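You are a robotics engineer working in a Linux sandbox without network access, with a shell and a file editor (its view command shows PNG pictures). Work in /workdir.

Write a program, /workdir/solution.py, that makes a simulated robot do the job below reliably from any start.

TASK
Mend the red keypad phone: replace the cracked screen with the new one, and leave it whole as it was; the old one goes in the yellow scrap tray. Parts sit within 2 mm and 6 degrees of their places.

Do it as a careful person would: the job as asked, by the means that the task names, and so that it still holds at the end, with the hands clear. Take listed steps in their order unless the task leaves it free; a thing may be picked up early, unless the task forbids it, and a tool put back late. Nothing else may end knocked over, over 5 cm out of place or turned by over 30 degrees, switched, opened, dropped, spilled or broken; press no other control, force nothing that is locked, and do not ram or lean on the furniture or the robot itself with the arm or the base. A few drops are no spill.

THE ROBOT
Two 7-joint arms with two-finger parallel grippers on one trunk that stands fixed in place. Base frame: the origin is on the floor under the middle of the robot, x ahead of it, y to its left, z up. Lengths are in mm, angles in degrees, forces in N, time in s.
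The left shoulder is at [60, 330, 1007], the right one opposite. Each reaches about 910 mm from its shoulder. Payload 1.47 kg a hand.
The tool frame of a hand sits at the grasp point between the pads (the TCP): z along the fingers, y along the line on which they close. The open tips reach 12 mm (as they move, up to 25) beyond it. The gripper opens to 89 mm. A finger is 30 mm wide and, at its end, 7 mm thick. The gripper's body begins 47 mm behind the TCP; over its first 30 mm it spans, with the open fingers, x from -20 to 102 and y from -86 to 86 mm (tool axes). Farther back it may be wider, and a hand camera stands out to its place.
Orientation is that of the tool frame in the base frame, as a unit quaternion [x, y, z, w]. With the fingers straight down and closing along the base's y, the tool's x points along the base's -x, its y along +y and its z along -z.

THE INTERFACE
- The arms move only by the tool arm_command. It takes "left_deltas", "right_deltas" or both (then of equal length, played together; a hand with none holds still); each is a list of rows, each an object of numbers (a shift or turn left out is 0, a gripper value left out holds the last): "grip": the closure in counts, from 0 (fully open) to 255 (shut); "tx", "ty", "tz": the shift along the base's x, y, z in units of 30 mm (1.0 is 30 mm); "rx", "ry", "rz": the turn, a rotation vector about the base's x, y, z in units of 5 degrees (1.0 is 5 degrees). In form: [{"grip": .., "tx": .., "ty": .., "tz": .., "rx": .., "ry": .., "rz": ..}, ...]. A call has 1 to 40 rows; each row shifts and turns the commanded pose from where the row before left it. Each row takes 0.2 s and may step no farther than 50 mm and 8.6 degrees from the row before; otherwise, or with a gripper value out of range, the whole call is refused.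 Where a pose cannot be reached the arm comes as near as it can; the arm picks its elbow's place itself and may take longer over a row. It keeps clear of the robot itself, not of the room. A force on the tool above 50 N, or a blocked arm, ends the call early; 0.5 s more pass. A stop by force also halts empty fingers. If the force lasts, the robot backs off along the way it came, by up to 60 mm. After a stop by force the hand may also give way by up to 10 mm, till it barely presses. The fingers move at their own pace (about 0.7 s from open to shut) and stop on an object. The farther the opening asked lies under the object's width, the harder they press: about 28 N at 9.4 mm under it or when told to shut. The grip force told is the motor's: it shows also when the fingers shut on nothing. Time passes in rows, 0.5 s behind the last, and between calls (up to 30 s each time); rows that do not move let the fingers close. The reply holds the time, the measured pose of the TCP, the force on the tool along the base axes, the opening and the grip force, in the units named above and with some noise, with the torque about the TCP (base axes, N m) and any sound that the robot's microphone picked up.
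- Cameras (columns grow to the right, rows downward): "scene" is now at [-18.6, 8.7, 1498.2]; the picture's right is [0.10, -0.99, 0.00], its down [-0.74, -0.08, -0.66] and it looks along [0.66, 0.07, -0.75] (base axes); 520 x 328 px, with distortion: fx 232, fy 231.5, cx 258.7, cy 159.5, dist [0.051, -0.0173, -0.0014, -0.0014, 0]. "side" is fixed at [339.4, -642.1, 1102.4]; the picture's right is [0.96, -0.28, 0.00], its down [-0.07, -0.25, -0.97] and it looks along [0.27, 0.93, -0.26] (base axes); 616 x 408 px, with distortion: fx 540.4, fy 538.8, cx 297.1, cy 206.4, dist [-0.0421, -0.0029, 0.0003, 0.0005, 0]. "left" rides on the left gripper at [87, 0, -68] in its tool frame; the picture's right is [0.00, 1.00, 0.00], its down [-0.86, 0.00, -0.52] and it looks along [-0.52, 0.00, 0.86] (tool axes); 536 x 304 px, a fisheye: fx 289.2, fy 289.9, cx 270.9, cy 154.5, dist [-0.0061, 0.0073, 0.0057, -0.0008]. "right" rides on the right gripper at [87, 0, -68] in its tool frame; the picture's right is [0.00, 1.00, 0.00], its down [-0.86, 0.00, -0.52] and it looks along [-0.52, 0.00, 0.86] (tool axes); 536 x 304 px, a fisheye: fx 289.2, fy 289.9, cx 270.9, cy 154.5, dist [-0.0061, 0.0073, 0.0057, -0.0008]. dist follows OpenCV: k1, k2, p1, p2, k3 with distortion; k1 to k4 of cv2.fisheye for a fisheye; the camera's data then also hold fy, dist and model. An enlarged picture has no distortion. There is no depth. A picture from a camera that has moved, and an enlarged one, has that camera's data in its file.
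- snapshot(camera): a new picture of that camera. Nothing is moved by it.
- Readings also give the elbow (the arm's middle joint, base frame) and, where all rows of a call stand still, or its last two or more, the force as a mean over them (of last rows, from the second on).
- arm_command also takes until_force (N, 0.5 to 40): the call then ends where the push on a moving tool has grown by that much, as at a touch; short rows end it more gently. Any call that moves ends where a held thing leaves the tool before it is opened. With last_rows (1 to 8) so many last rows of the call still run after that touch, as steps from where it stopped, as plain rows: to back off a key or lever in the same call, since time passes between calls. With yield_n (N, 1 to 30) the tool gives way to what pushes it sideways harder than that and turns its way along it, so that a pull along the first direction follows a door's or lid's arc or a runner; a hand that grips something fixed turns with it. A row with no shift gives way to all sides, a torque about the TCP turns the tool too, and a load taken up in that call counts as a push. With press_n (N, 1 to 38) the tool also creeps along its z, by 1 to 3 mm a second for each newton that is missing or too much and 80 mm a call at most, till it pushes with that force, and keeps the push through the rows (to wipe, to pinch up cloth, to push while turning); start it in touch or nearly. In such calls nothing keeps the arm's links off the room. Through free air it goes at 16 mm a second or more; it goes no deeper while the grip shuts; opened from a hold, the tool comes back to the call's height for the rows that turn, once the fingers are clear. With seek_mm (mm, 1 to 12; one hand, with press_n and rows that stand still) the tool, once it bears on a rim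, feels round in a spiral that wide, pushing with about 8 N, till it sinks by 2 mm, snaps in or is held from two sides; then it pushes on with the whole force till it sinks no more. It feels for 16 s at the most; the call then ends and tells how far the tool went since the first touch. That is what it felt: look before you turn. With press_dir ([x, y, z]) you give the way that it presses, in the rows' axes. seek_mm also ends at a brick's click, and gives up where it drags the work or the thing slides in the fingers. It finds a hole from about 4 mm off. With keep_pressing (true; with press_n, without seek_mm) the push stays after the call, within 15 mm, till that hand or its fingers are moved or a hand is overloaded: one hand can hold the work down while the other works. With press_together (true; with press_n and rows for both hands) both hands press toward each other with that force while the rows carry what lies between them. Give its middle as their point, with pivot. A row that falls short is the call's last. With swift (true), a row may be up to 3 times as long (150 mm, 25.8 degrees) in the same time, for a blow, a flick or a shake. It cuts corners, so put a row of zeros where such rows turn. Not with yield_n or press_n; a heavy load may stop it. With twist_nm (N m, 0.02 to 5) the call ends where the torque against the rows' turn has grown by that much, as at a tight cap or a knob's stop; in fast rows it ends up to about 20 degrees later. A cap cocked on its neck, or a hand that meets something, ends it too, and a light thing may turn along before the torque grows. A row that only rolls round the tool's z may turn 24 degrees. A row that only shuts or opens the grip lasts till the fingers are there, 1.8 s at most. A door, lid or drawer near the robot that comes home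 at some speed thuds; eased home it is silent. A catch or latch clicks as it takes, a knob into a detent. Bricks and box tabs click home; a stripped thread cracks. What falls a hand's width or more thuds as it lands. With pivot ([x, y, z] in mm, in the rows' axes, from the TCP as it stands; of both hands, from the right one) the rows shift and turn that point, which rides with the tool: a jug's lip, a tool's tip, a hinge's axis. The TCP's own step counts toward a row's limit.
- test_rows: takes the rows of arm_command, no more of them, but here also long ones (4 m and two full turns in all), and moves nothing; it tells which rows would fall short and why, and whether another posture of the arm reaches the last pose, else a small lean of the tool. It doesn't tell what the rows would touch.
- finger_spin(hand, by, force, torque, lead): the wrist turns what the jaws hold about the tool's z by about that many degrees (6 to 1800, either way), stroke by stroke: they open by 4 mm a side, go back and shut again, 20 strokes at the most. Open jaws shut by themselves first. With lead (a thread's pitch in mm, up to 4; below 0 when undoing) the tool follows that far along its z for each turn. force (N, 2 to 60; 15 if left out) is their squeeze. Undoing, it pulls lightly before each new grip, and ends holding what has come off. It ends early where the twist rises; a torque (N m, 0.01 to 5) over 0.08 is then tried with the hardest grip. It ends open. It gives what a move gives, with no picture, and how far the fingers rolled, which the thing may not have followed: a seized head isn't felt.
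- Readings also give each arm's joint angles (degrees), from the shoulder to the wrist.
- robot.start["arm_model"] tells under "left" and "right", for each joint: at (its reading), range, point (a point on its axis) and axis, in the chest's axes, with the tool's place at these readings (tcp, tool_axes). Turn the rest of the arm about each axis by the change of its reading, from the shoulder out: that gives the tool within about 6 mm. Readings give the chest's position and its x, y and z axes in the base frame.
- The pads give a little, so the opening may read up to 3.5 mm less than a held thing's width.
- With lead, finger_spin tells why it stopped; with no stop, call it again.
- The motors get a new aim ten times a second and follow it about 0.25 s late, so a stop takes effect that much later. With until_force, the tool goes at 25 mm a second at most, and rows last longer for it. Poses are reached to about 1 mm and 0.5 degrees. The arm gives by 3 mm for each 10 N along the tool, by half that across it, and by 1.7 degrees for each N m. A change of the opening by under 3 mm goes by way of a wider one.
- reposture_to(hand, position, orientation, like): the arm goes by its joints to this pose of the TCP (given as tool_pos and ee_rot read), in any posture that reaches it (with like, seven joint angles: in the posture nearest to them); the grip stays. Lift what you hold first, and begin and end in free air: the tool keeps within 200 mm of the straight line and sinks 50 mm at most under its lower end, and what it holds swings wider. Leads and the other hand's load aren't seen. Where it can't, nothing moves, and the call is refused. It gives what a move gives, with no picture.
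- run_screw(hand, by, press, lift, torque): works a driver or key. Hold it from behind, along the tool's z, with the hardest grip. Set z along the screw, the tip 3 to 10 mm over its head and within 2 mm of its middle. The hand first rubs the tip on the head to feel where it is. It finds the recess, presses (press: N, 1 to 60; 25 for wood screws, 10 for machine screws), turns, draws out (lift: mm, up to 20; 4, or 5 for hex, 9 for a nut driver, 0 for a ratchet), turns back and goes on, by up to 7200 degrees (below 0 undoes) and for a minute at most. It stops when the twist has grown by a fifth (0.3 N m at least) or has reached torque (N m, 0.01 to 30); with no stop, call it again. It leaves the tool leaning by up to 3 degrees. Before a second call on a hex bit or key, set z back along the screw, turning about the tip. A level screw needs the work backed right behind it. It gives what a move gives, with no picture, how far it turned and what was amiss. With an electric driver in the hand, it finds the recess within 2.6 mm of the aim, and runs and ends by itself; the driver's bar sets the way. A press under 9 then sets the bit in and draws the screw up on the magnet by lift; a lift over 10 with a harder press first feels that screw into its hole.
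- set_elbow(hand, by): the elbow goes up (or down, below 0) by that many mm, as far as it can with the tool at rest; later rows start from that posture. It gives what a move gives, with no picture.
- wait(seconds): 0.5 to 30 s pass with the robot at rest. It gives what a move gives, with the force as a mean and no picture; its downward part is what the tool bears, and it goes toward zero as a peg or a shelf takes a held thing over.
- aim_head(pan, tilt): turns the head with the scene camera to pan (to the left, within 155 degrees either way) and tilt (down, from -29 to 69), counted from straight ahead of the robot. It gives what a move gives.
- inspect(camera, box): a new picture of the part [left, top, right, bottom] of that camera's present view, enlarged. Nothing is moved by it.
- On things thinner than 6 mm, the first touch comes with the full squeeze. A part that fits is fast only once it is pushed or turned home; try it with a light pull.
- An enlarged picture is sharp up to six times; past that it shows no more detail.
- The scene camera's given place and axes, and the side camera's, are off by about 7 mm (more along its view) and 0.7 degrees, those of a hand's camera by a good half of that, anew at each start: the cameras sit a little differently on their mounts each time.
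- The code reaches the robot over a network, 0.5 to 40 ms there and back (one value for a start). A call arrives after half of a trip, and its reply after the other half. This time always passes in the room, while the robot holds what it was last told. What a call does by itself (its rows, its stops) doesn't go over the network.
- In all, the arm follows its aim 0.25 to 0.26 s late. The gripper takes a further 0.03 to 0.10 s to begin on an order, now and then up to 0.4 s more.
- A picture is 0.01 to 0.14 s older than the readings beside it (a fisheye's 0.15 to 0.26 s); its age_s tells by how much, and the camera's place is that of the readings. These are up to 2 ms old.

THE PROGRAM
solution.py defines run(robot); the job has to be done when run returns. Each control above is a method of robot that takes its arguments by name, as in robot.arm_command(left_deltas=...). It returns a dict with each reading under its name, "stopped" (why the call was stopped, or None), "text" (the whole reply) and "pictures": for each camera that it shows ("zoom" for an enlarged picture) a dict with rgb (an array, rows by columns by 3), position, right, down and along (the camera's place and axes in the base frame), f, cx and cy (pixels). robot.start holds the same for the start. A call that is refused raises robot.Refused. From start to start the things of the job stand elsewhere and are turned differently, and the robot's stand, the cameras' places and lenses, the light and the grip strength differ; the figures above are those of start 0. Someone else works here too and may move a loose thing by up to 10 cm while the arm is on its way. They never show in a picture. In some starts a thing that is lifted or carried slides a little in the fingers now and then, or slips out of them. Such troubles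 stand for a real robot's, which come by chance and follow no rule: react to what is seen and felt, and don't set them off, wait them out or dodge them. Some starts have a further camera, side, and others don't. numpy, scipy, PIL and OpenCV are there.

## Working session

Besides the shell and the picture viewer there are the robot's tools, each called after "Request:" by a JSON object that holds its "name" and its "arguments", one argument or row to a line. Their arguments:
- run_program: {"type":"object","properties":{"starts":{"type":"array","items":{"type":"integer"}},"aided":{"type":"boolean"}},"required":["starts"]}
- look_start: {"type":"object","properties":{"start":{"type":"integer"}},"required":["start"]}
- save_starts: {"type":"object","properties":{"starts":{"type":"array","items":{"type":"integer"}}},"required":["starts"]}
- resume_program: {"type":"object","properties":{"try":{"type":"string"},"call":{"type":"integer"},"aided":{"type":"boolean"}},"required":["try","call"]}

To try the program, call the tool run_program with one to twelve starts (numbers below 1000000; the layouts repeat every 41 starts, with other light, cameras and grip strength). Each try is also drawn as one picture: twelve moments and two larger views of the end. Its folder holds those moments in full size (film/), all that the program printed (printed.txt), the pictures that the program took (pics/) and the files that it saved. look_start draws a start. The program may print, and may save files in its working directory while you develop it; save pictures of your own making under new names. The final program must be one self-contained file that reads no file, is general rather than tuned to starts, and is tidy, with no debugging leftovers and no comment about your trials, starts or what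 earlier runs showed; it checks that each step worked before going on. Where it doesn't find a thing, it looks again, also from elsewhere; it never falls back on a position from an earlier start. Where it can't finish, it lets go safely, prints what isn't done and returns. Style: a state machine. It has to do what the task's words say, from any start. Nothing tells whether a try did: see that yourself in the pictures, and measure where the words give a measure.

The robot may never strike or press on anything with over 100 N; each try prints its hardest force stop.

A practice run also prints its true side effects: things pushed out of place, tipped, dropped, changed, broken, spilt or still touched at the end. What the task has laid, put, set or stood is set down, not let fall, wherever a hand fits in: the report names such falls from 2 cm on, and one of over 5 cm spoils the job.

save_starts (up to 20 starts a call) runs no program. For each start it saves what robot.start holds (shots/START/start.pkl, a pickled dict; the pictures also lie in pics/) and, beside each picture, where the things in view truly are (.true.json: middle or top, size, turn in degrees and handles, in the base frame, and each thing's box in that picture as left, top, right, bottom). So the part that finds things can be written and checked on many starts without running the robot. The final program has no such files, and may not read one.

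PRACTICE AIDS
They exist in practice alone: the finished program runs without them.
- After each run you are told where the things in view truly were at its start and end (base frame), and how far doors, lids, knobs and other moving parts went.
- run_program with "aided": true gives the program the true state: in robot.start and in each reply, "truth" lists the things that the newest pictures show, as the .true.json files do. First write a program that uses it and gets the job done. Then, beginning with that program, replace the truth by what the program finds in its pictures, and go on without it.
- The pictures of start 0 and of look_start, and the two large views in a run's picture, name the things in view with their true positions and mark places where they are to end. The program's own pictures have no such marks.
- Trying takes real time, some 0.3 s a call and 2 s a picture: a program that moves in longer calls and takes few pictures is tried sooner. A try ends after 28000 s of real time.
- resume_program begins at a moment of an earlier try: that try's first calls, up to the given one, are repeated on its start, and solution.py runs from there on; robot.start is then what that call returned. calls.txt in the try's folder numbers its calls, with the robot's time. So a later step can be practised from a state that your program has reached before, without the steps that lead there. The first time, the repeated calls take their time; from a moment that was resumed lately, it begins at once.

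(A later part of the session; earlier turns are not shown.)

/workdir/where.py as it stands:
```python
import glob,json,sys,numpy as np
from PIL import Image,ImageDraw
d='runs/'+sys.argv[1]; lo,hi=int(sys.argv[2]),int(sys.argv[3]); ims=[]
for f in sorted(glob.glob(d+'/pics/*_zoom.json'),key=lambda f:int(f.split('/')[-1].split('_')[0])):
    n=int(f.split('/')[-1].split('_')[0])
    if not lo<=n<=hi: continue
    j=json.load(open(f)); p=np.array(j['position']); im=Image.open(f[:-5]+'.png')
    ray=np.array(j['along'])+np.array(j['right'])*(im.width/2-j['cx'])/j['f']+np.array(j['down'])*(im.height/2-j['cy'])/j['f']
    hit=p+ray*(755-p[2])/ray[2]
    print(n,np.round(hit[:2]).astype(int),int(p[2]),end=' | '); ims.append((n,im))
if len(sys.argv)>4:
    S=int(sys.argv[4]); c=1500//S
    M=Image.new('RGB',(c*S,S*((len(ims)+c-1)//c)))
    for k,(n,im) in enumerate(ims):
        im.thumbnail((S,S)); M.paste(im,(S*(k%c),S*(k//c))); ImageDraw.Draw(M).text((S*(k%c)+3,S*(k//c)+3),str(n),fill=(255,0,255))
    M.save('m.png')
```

View /workdir/final_a.png

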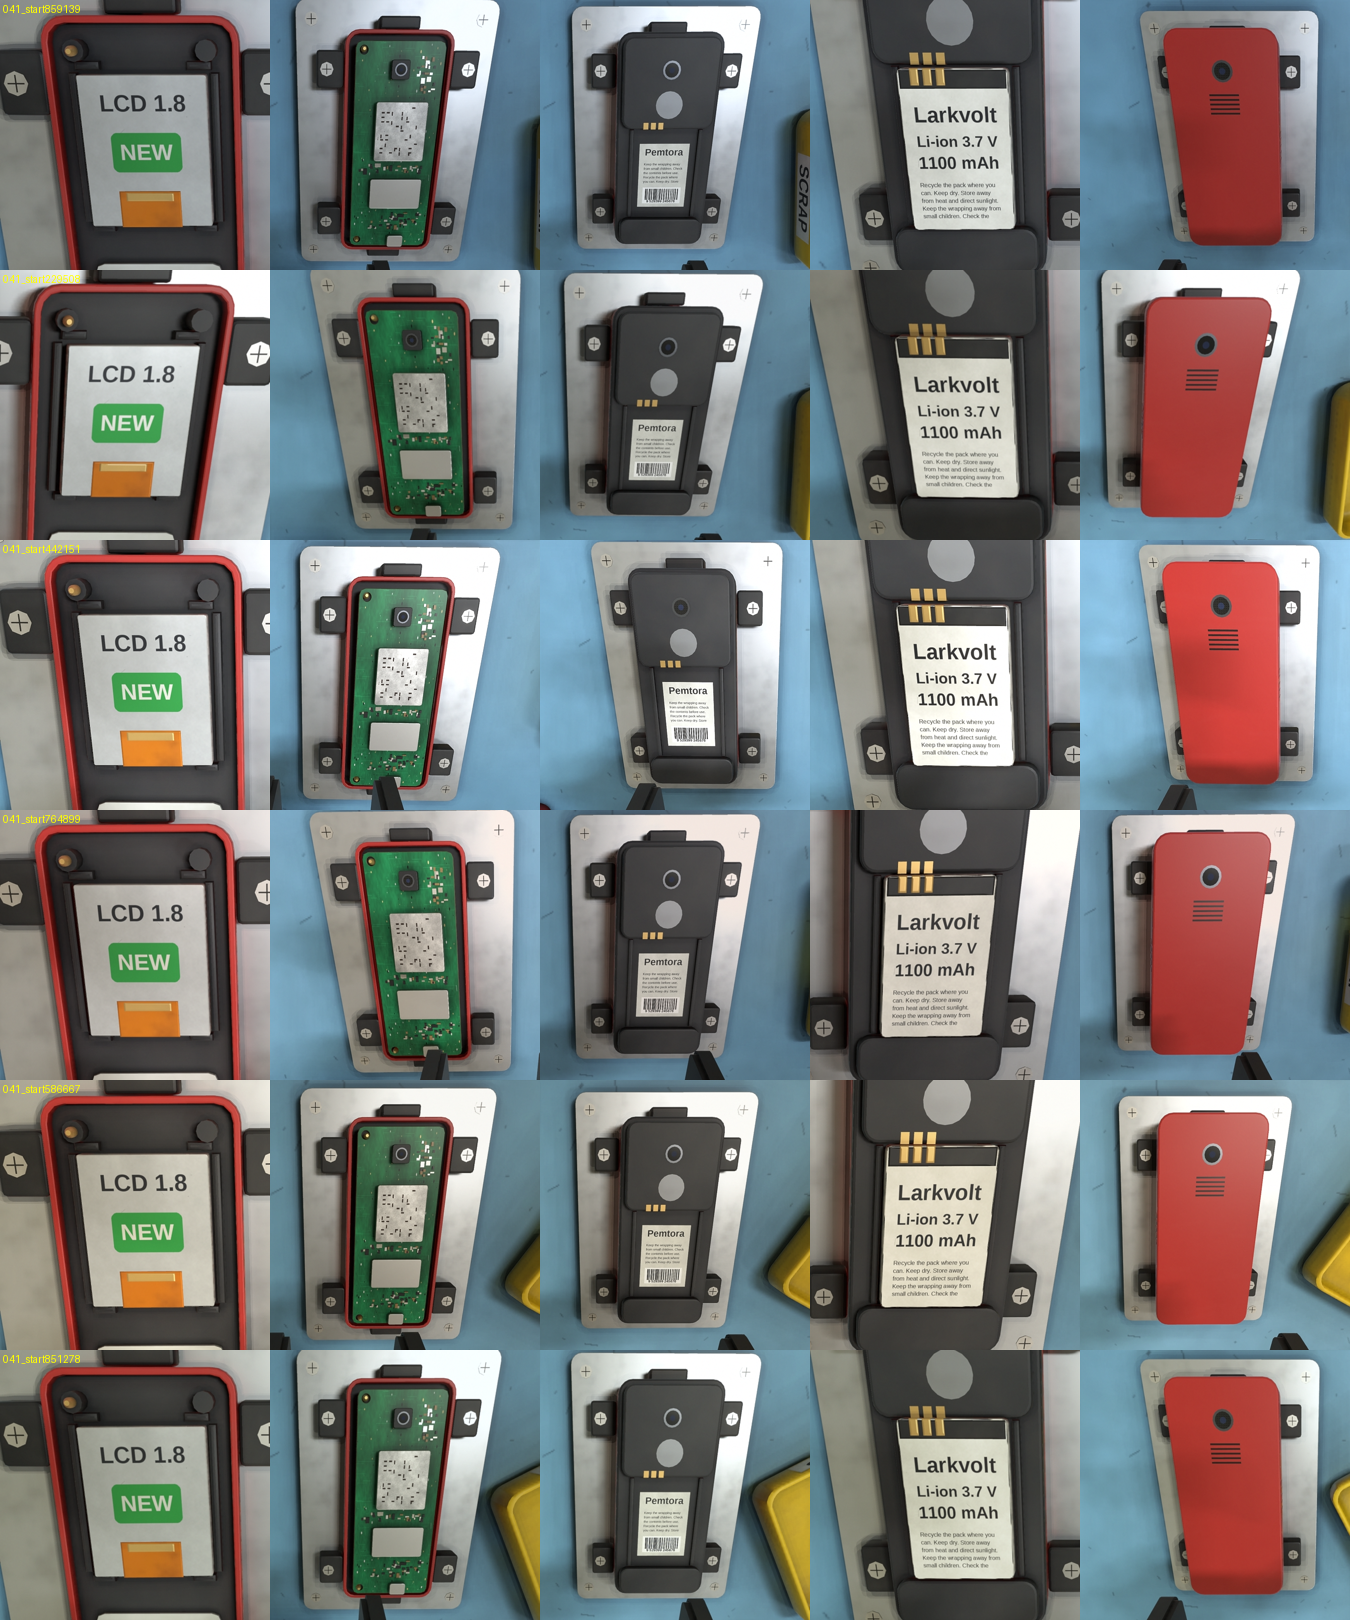

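View /workdir/final_b.png

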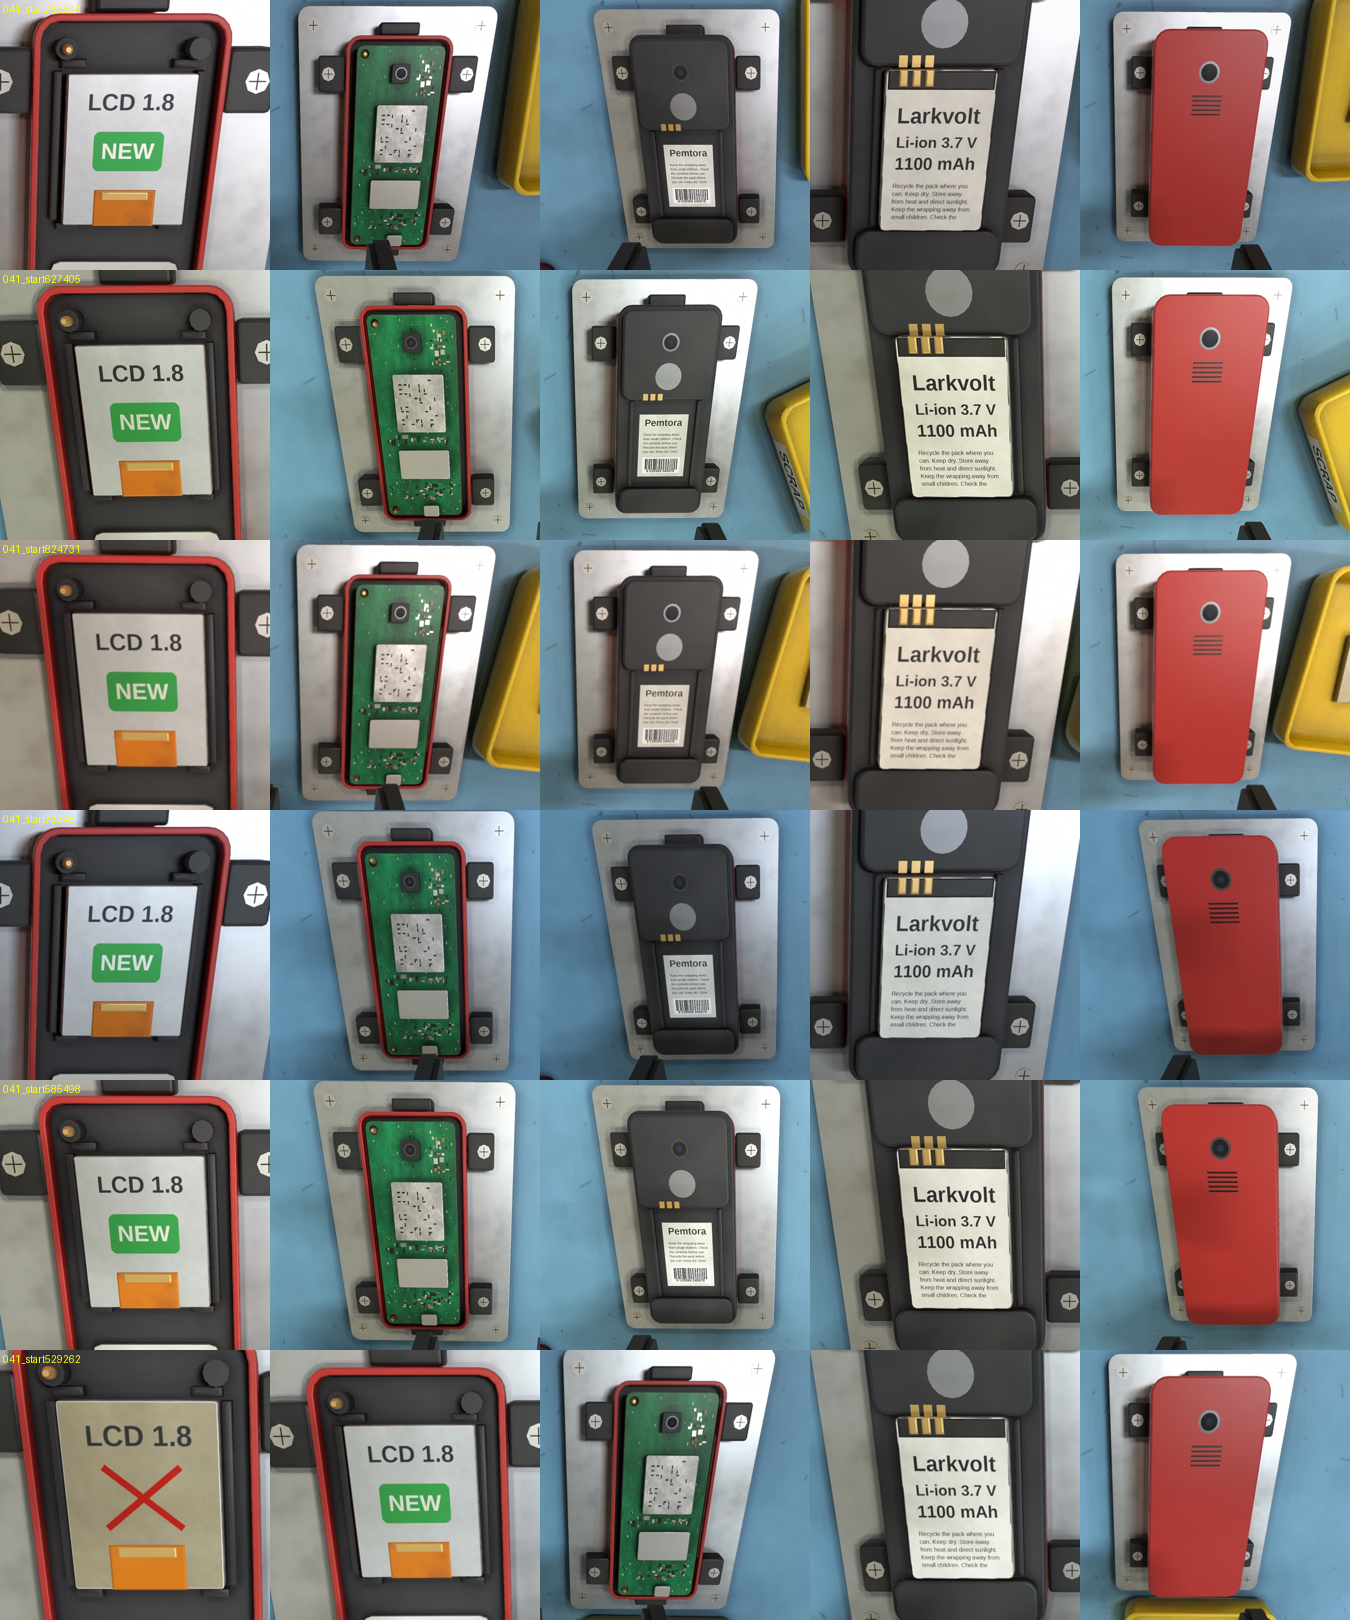

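```bash
cd /workdir; python3 where.py 041_start442151 66 105 210 && cp m.png slip_a.png; echo; python3 where.py 041_start780504 72 92 210 && cp m.png slip_b.png; echo; grep -n -i -E "open\(|pickle|truth|import |TODO|debug|start [0-9]|trial" solution.py; awk 'length>100' solution.py | wc -l
```

```text
69 [697 157] 878 | 72 [543 300] 877 | 84 [556 303] 922 | 88 [562 312] 923 | 91 [683 158] 923 | 95 [690 164] 944 | 98 [689 153] 946 | 104 [681 158] 893 | 
83 [556 358] 931 | 87 [563 370] 931 | 90 [683 213] 933 | 
11:from collections import Counter
12:from dataclasses import dataclass, field, replace
13:from itertools import product
15:import cv2
16:import numpy as np
17:from scipy.optimize import least_squares
18:from scipy.spatial.transform import Rotation
0
```

View /workdir/slip_a.png

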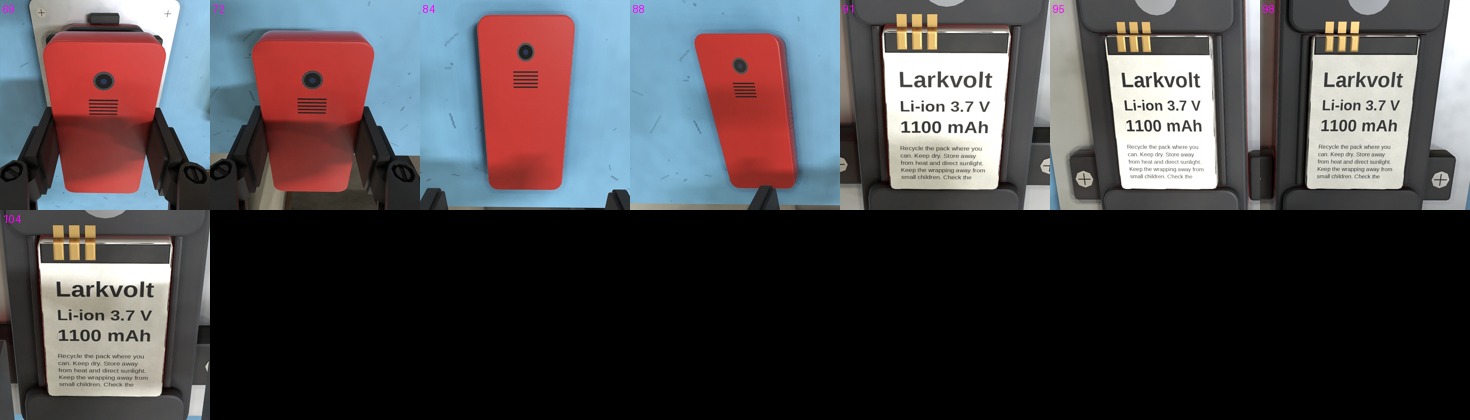

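View /workdir/slip_b.png

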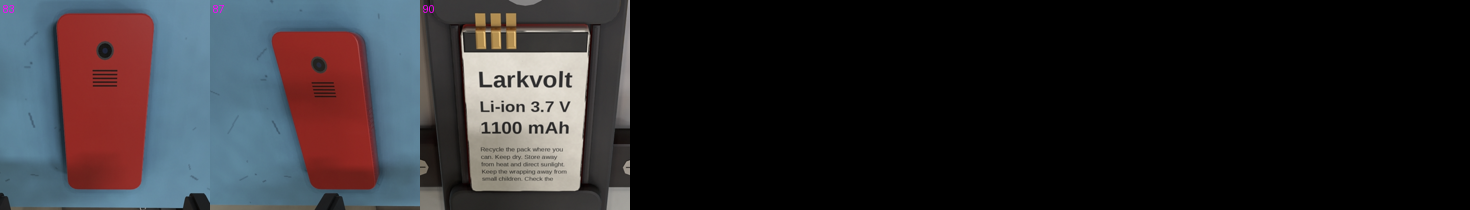

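```bash
cd /workdir; python3 where.py 041_start442151 335 545 210 && cp m.png slip_a.png; echo; python3 where.py 041_start780504 375 445 210 && cp m.png slip_b.png
```

```text
335 [593 150] 917 | 341 [583 142] 887 | 349 [582 140] 856 | 354 [582 159] 890 | 357 [723 170] 892 | 365 [723 159] 873 | 373 [732 156] 932 | 376 [731 162] 931 | 379 [698 257] 916 | 383 [704 255] 914 | 389 [710 257] 865 | 399 [715 258] 835 | 404 [689 258] 867 | 411 [704 224] 915 | 414 [706 235] 915 | 420 [713 237] 865 | 432 [717 238] 839 | 437 [702 239] 914 | 440 [706 235] 915 | 446 [714 237] 865 | 458 [718 238] 840 | 463 [700 239] 913 | 466 [707 235] 912 | 488 [733 275] 912 | 491 [733 261] 913 | 497 [741 263] 865 | 509 [746 263] 835 | 513 [721 261] 867 | 516 [705 160] 869 | 523 [714 158] 857 | 530 [711 164] 937 | 533 [714 152] 934 | 536 [557 215] 923 | 539 [559 223] 926 | 545 [567 218] 874 | 
380 [713 217] 855 | 386 [711 222] 943 | 389 [714 205] 943 | 392 [560 270] 927 | 395 [562 281] 930 | 402 [567 275] 877 | 412 [572 275] 836 | 421 [559 270] 927 | 424 [562 280] 931 | 430 [566 274] 877 | 438 [571 274] 836 | 443 [549 276] 871 | 
```

View /workdir/slip_a.png

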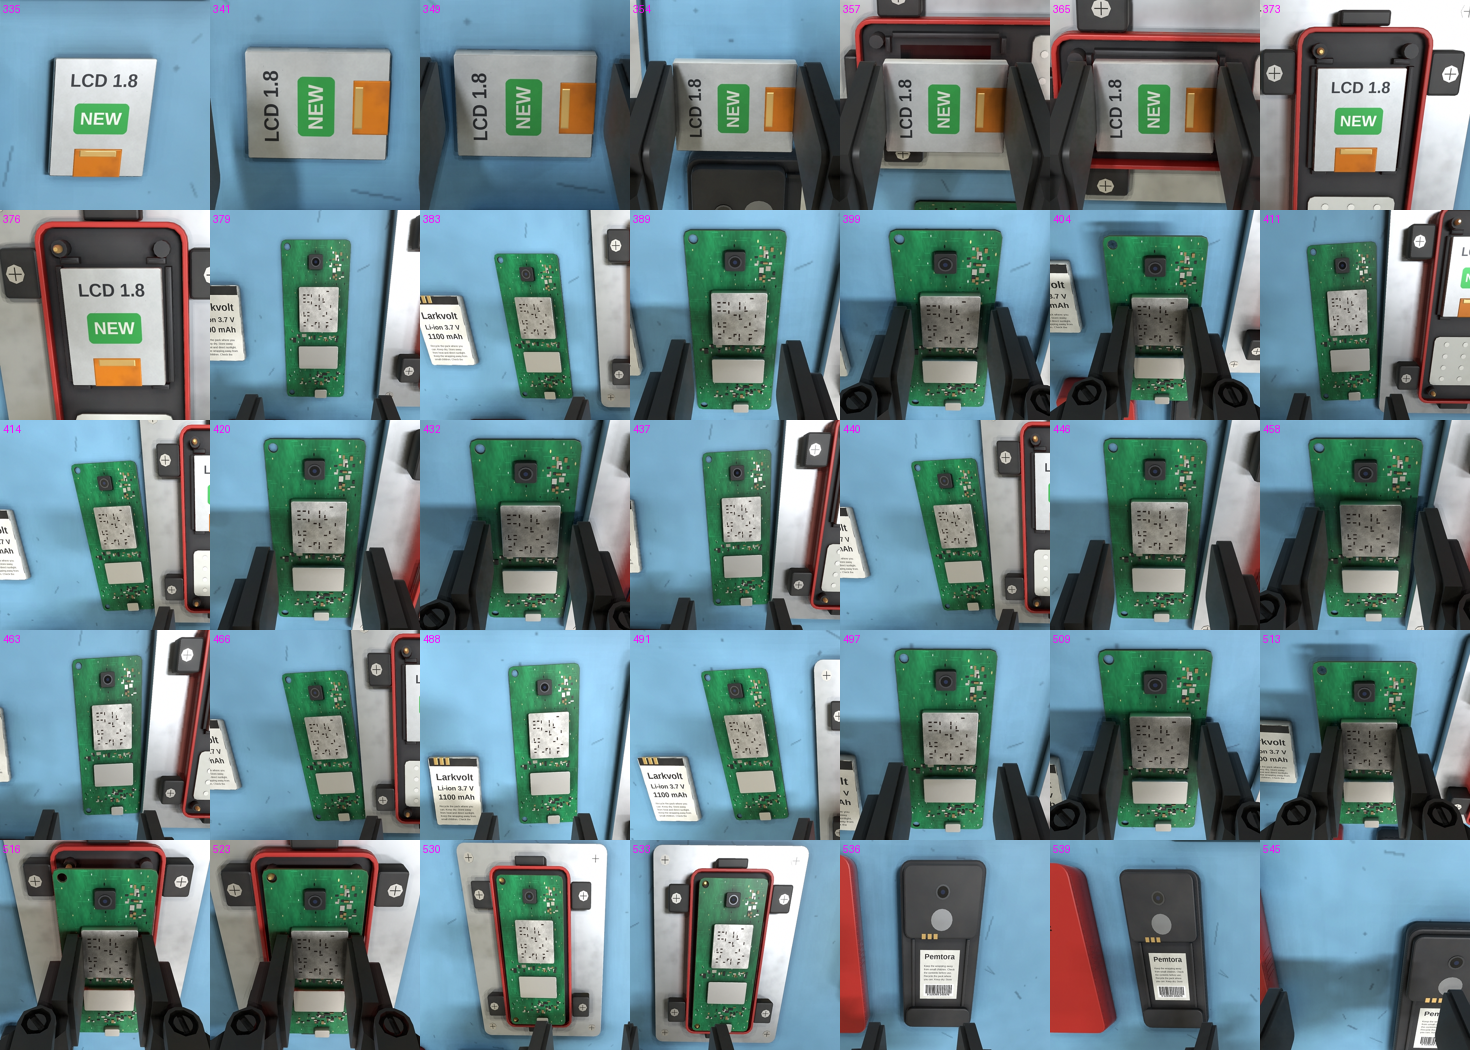

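View /workdir/slip_b.png

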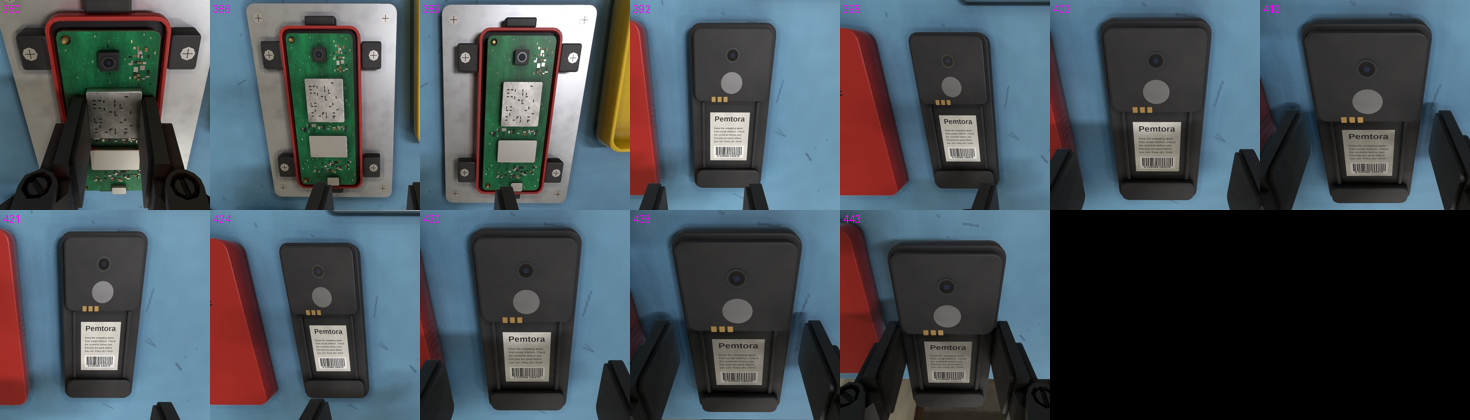

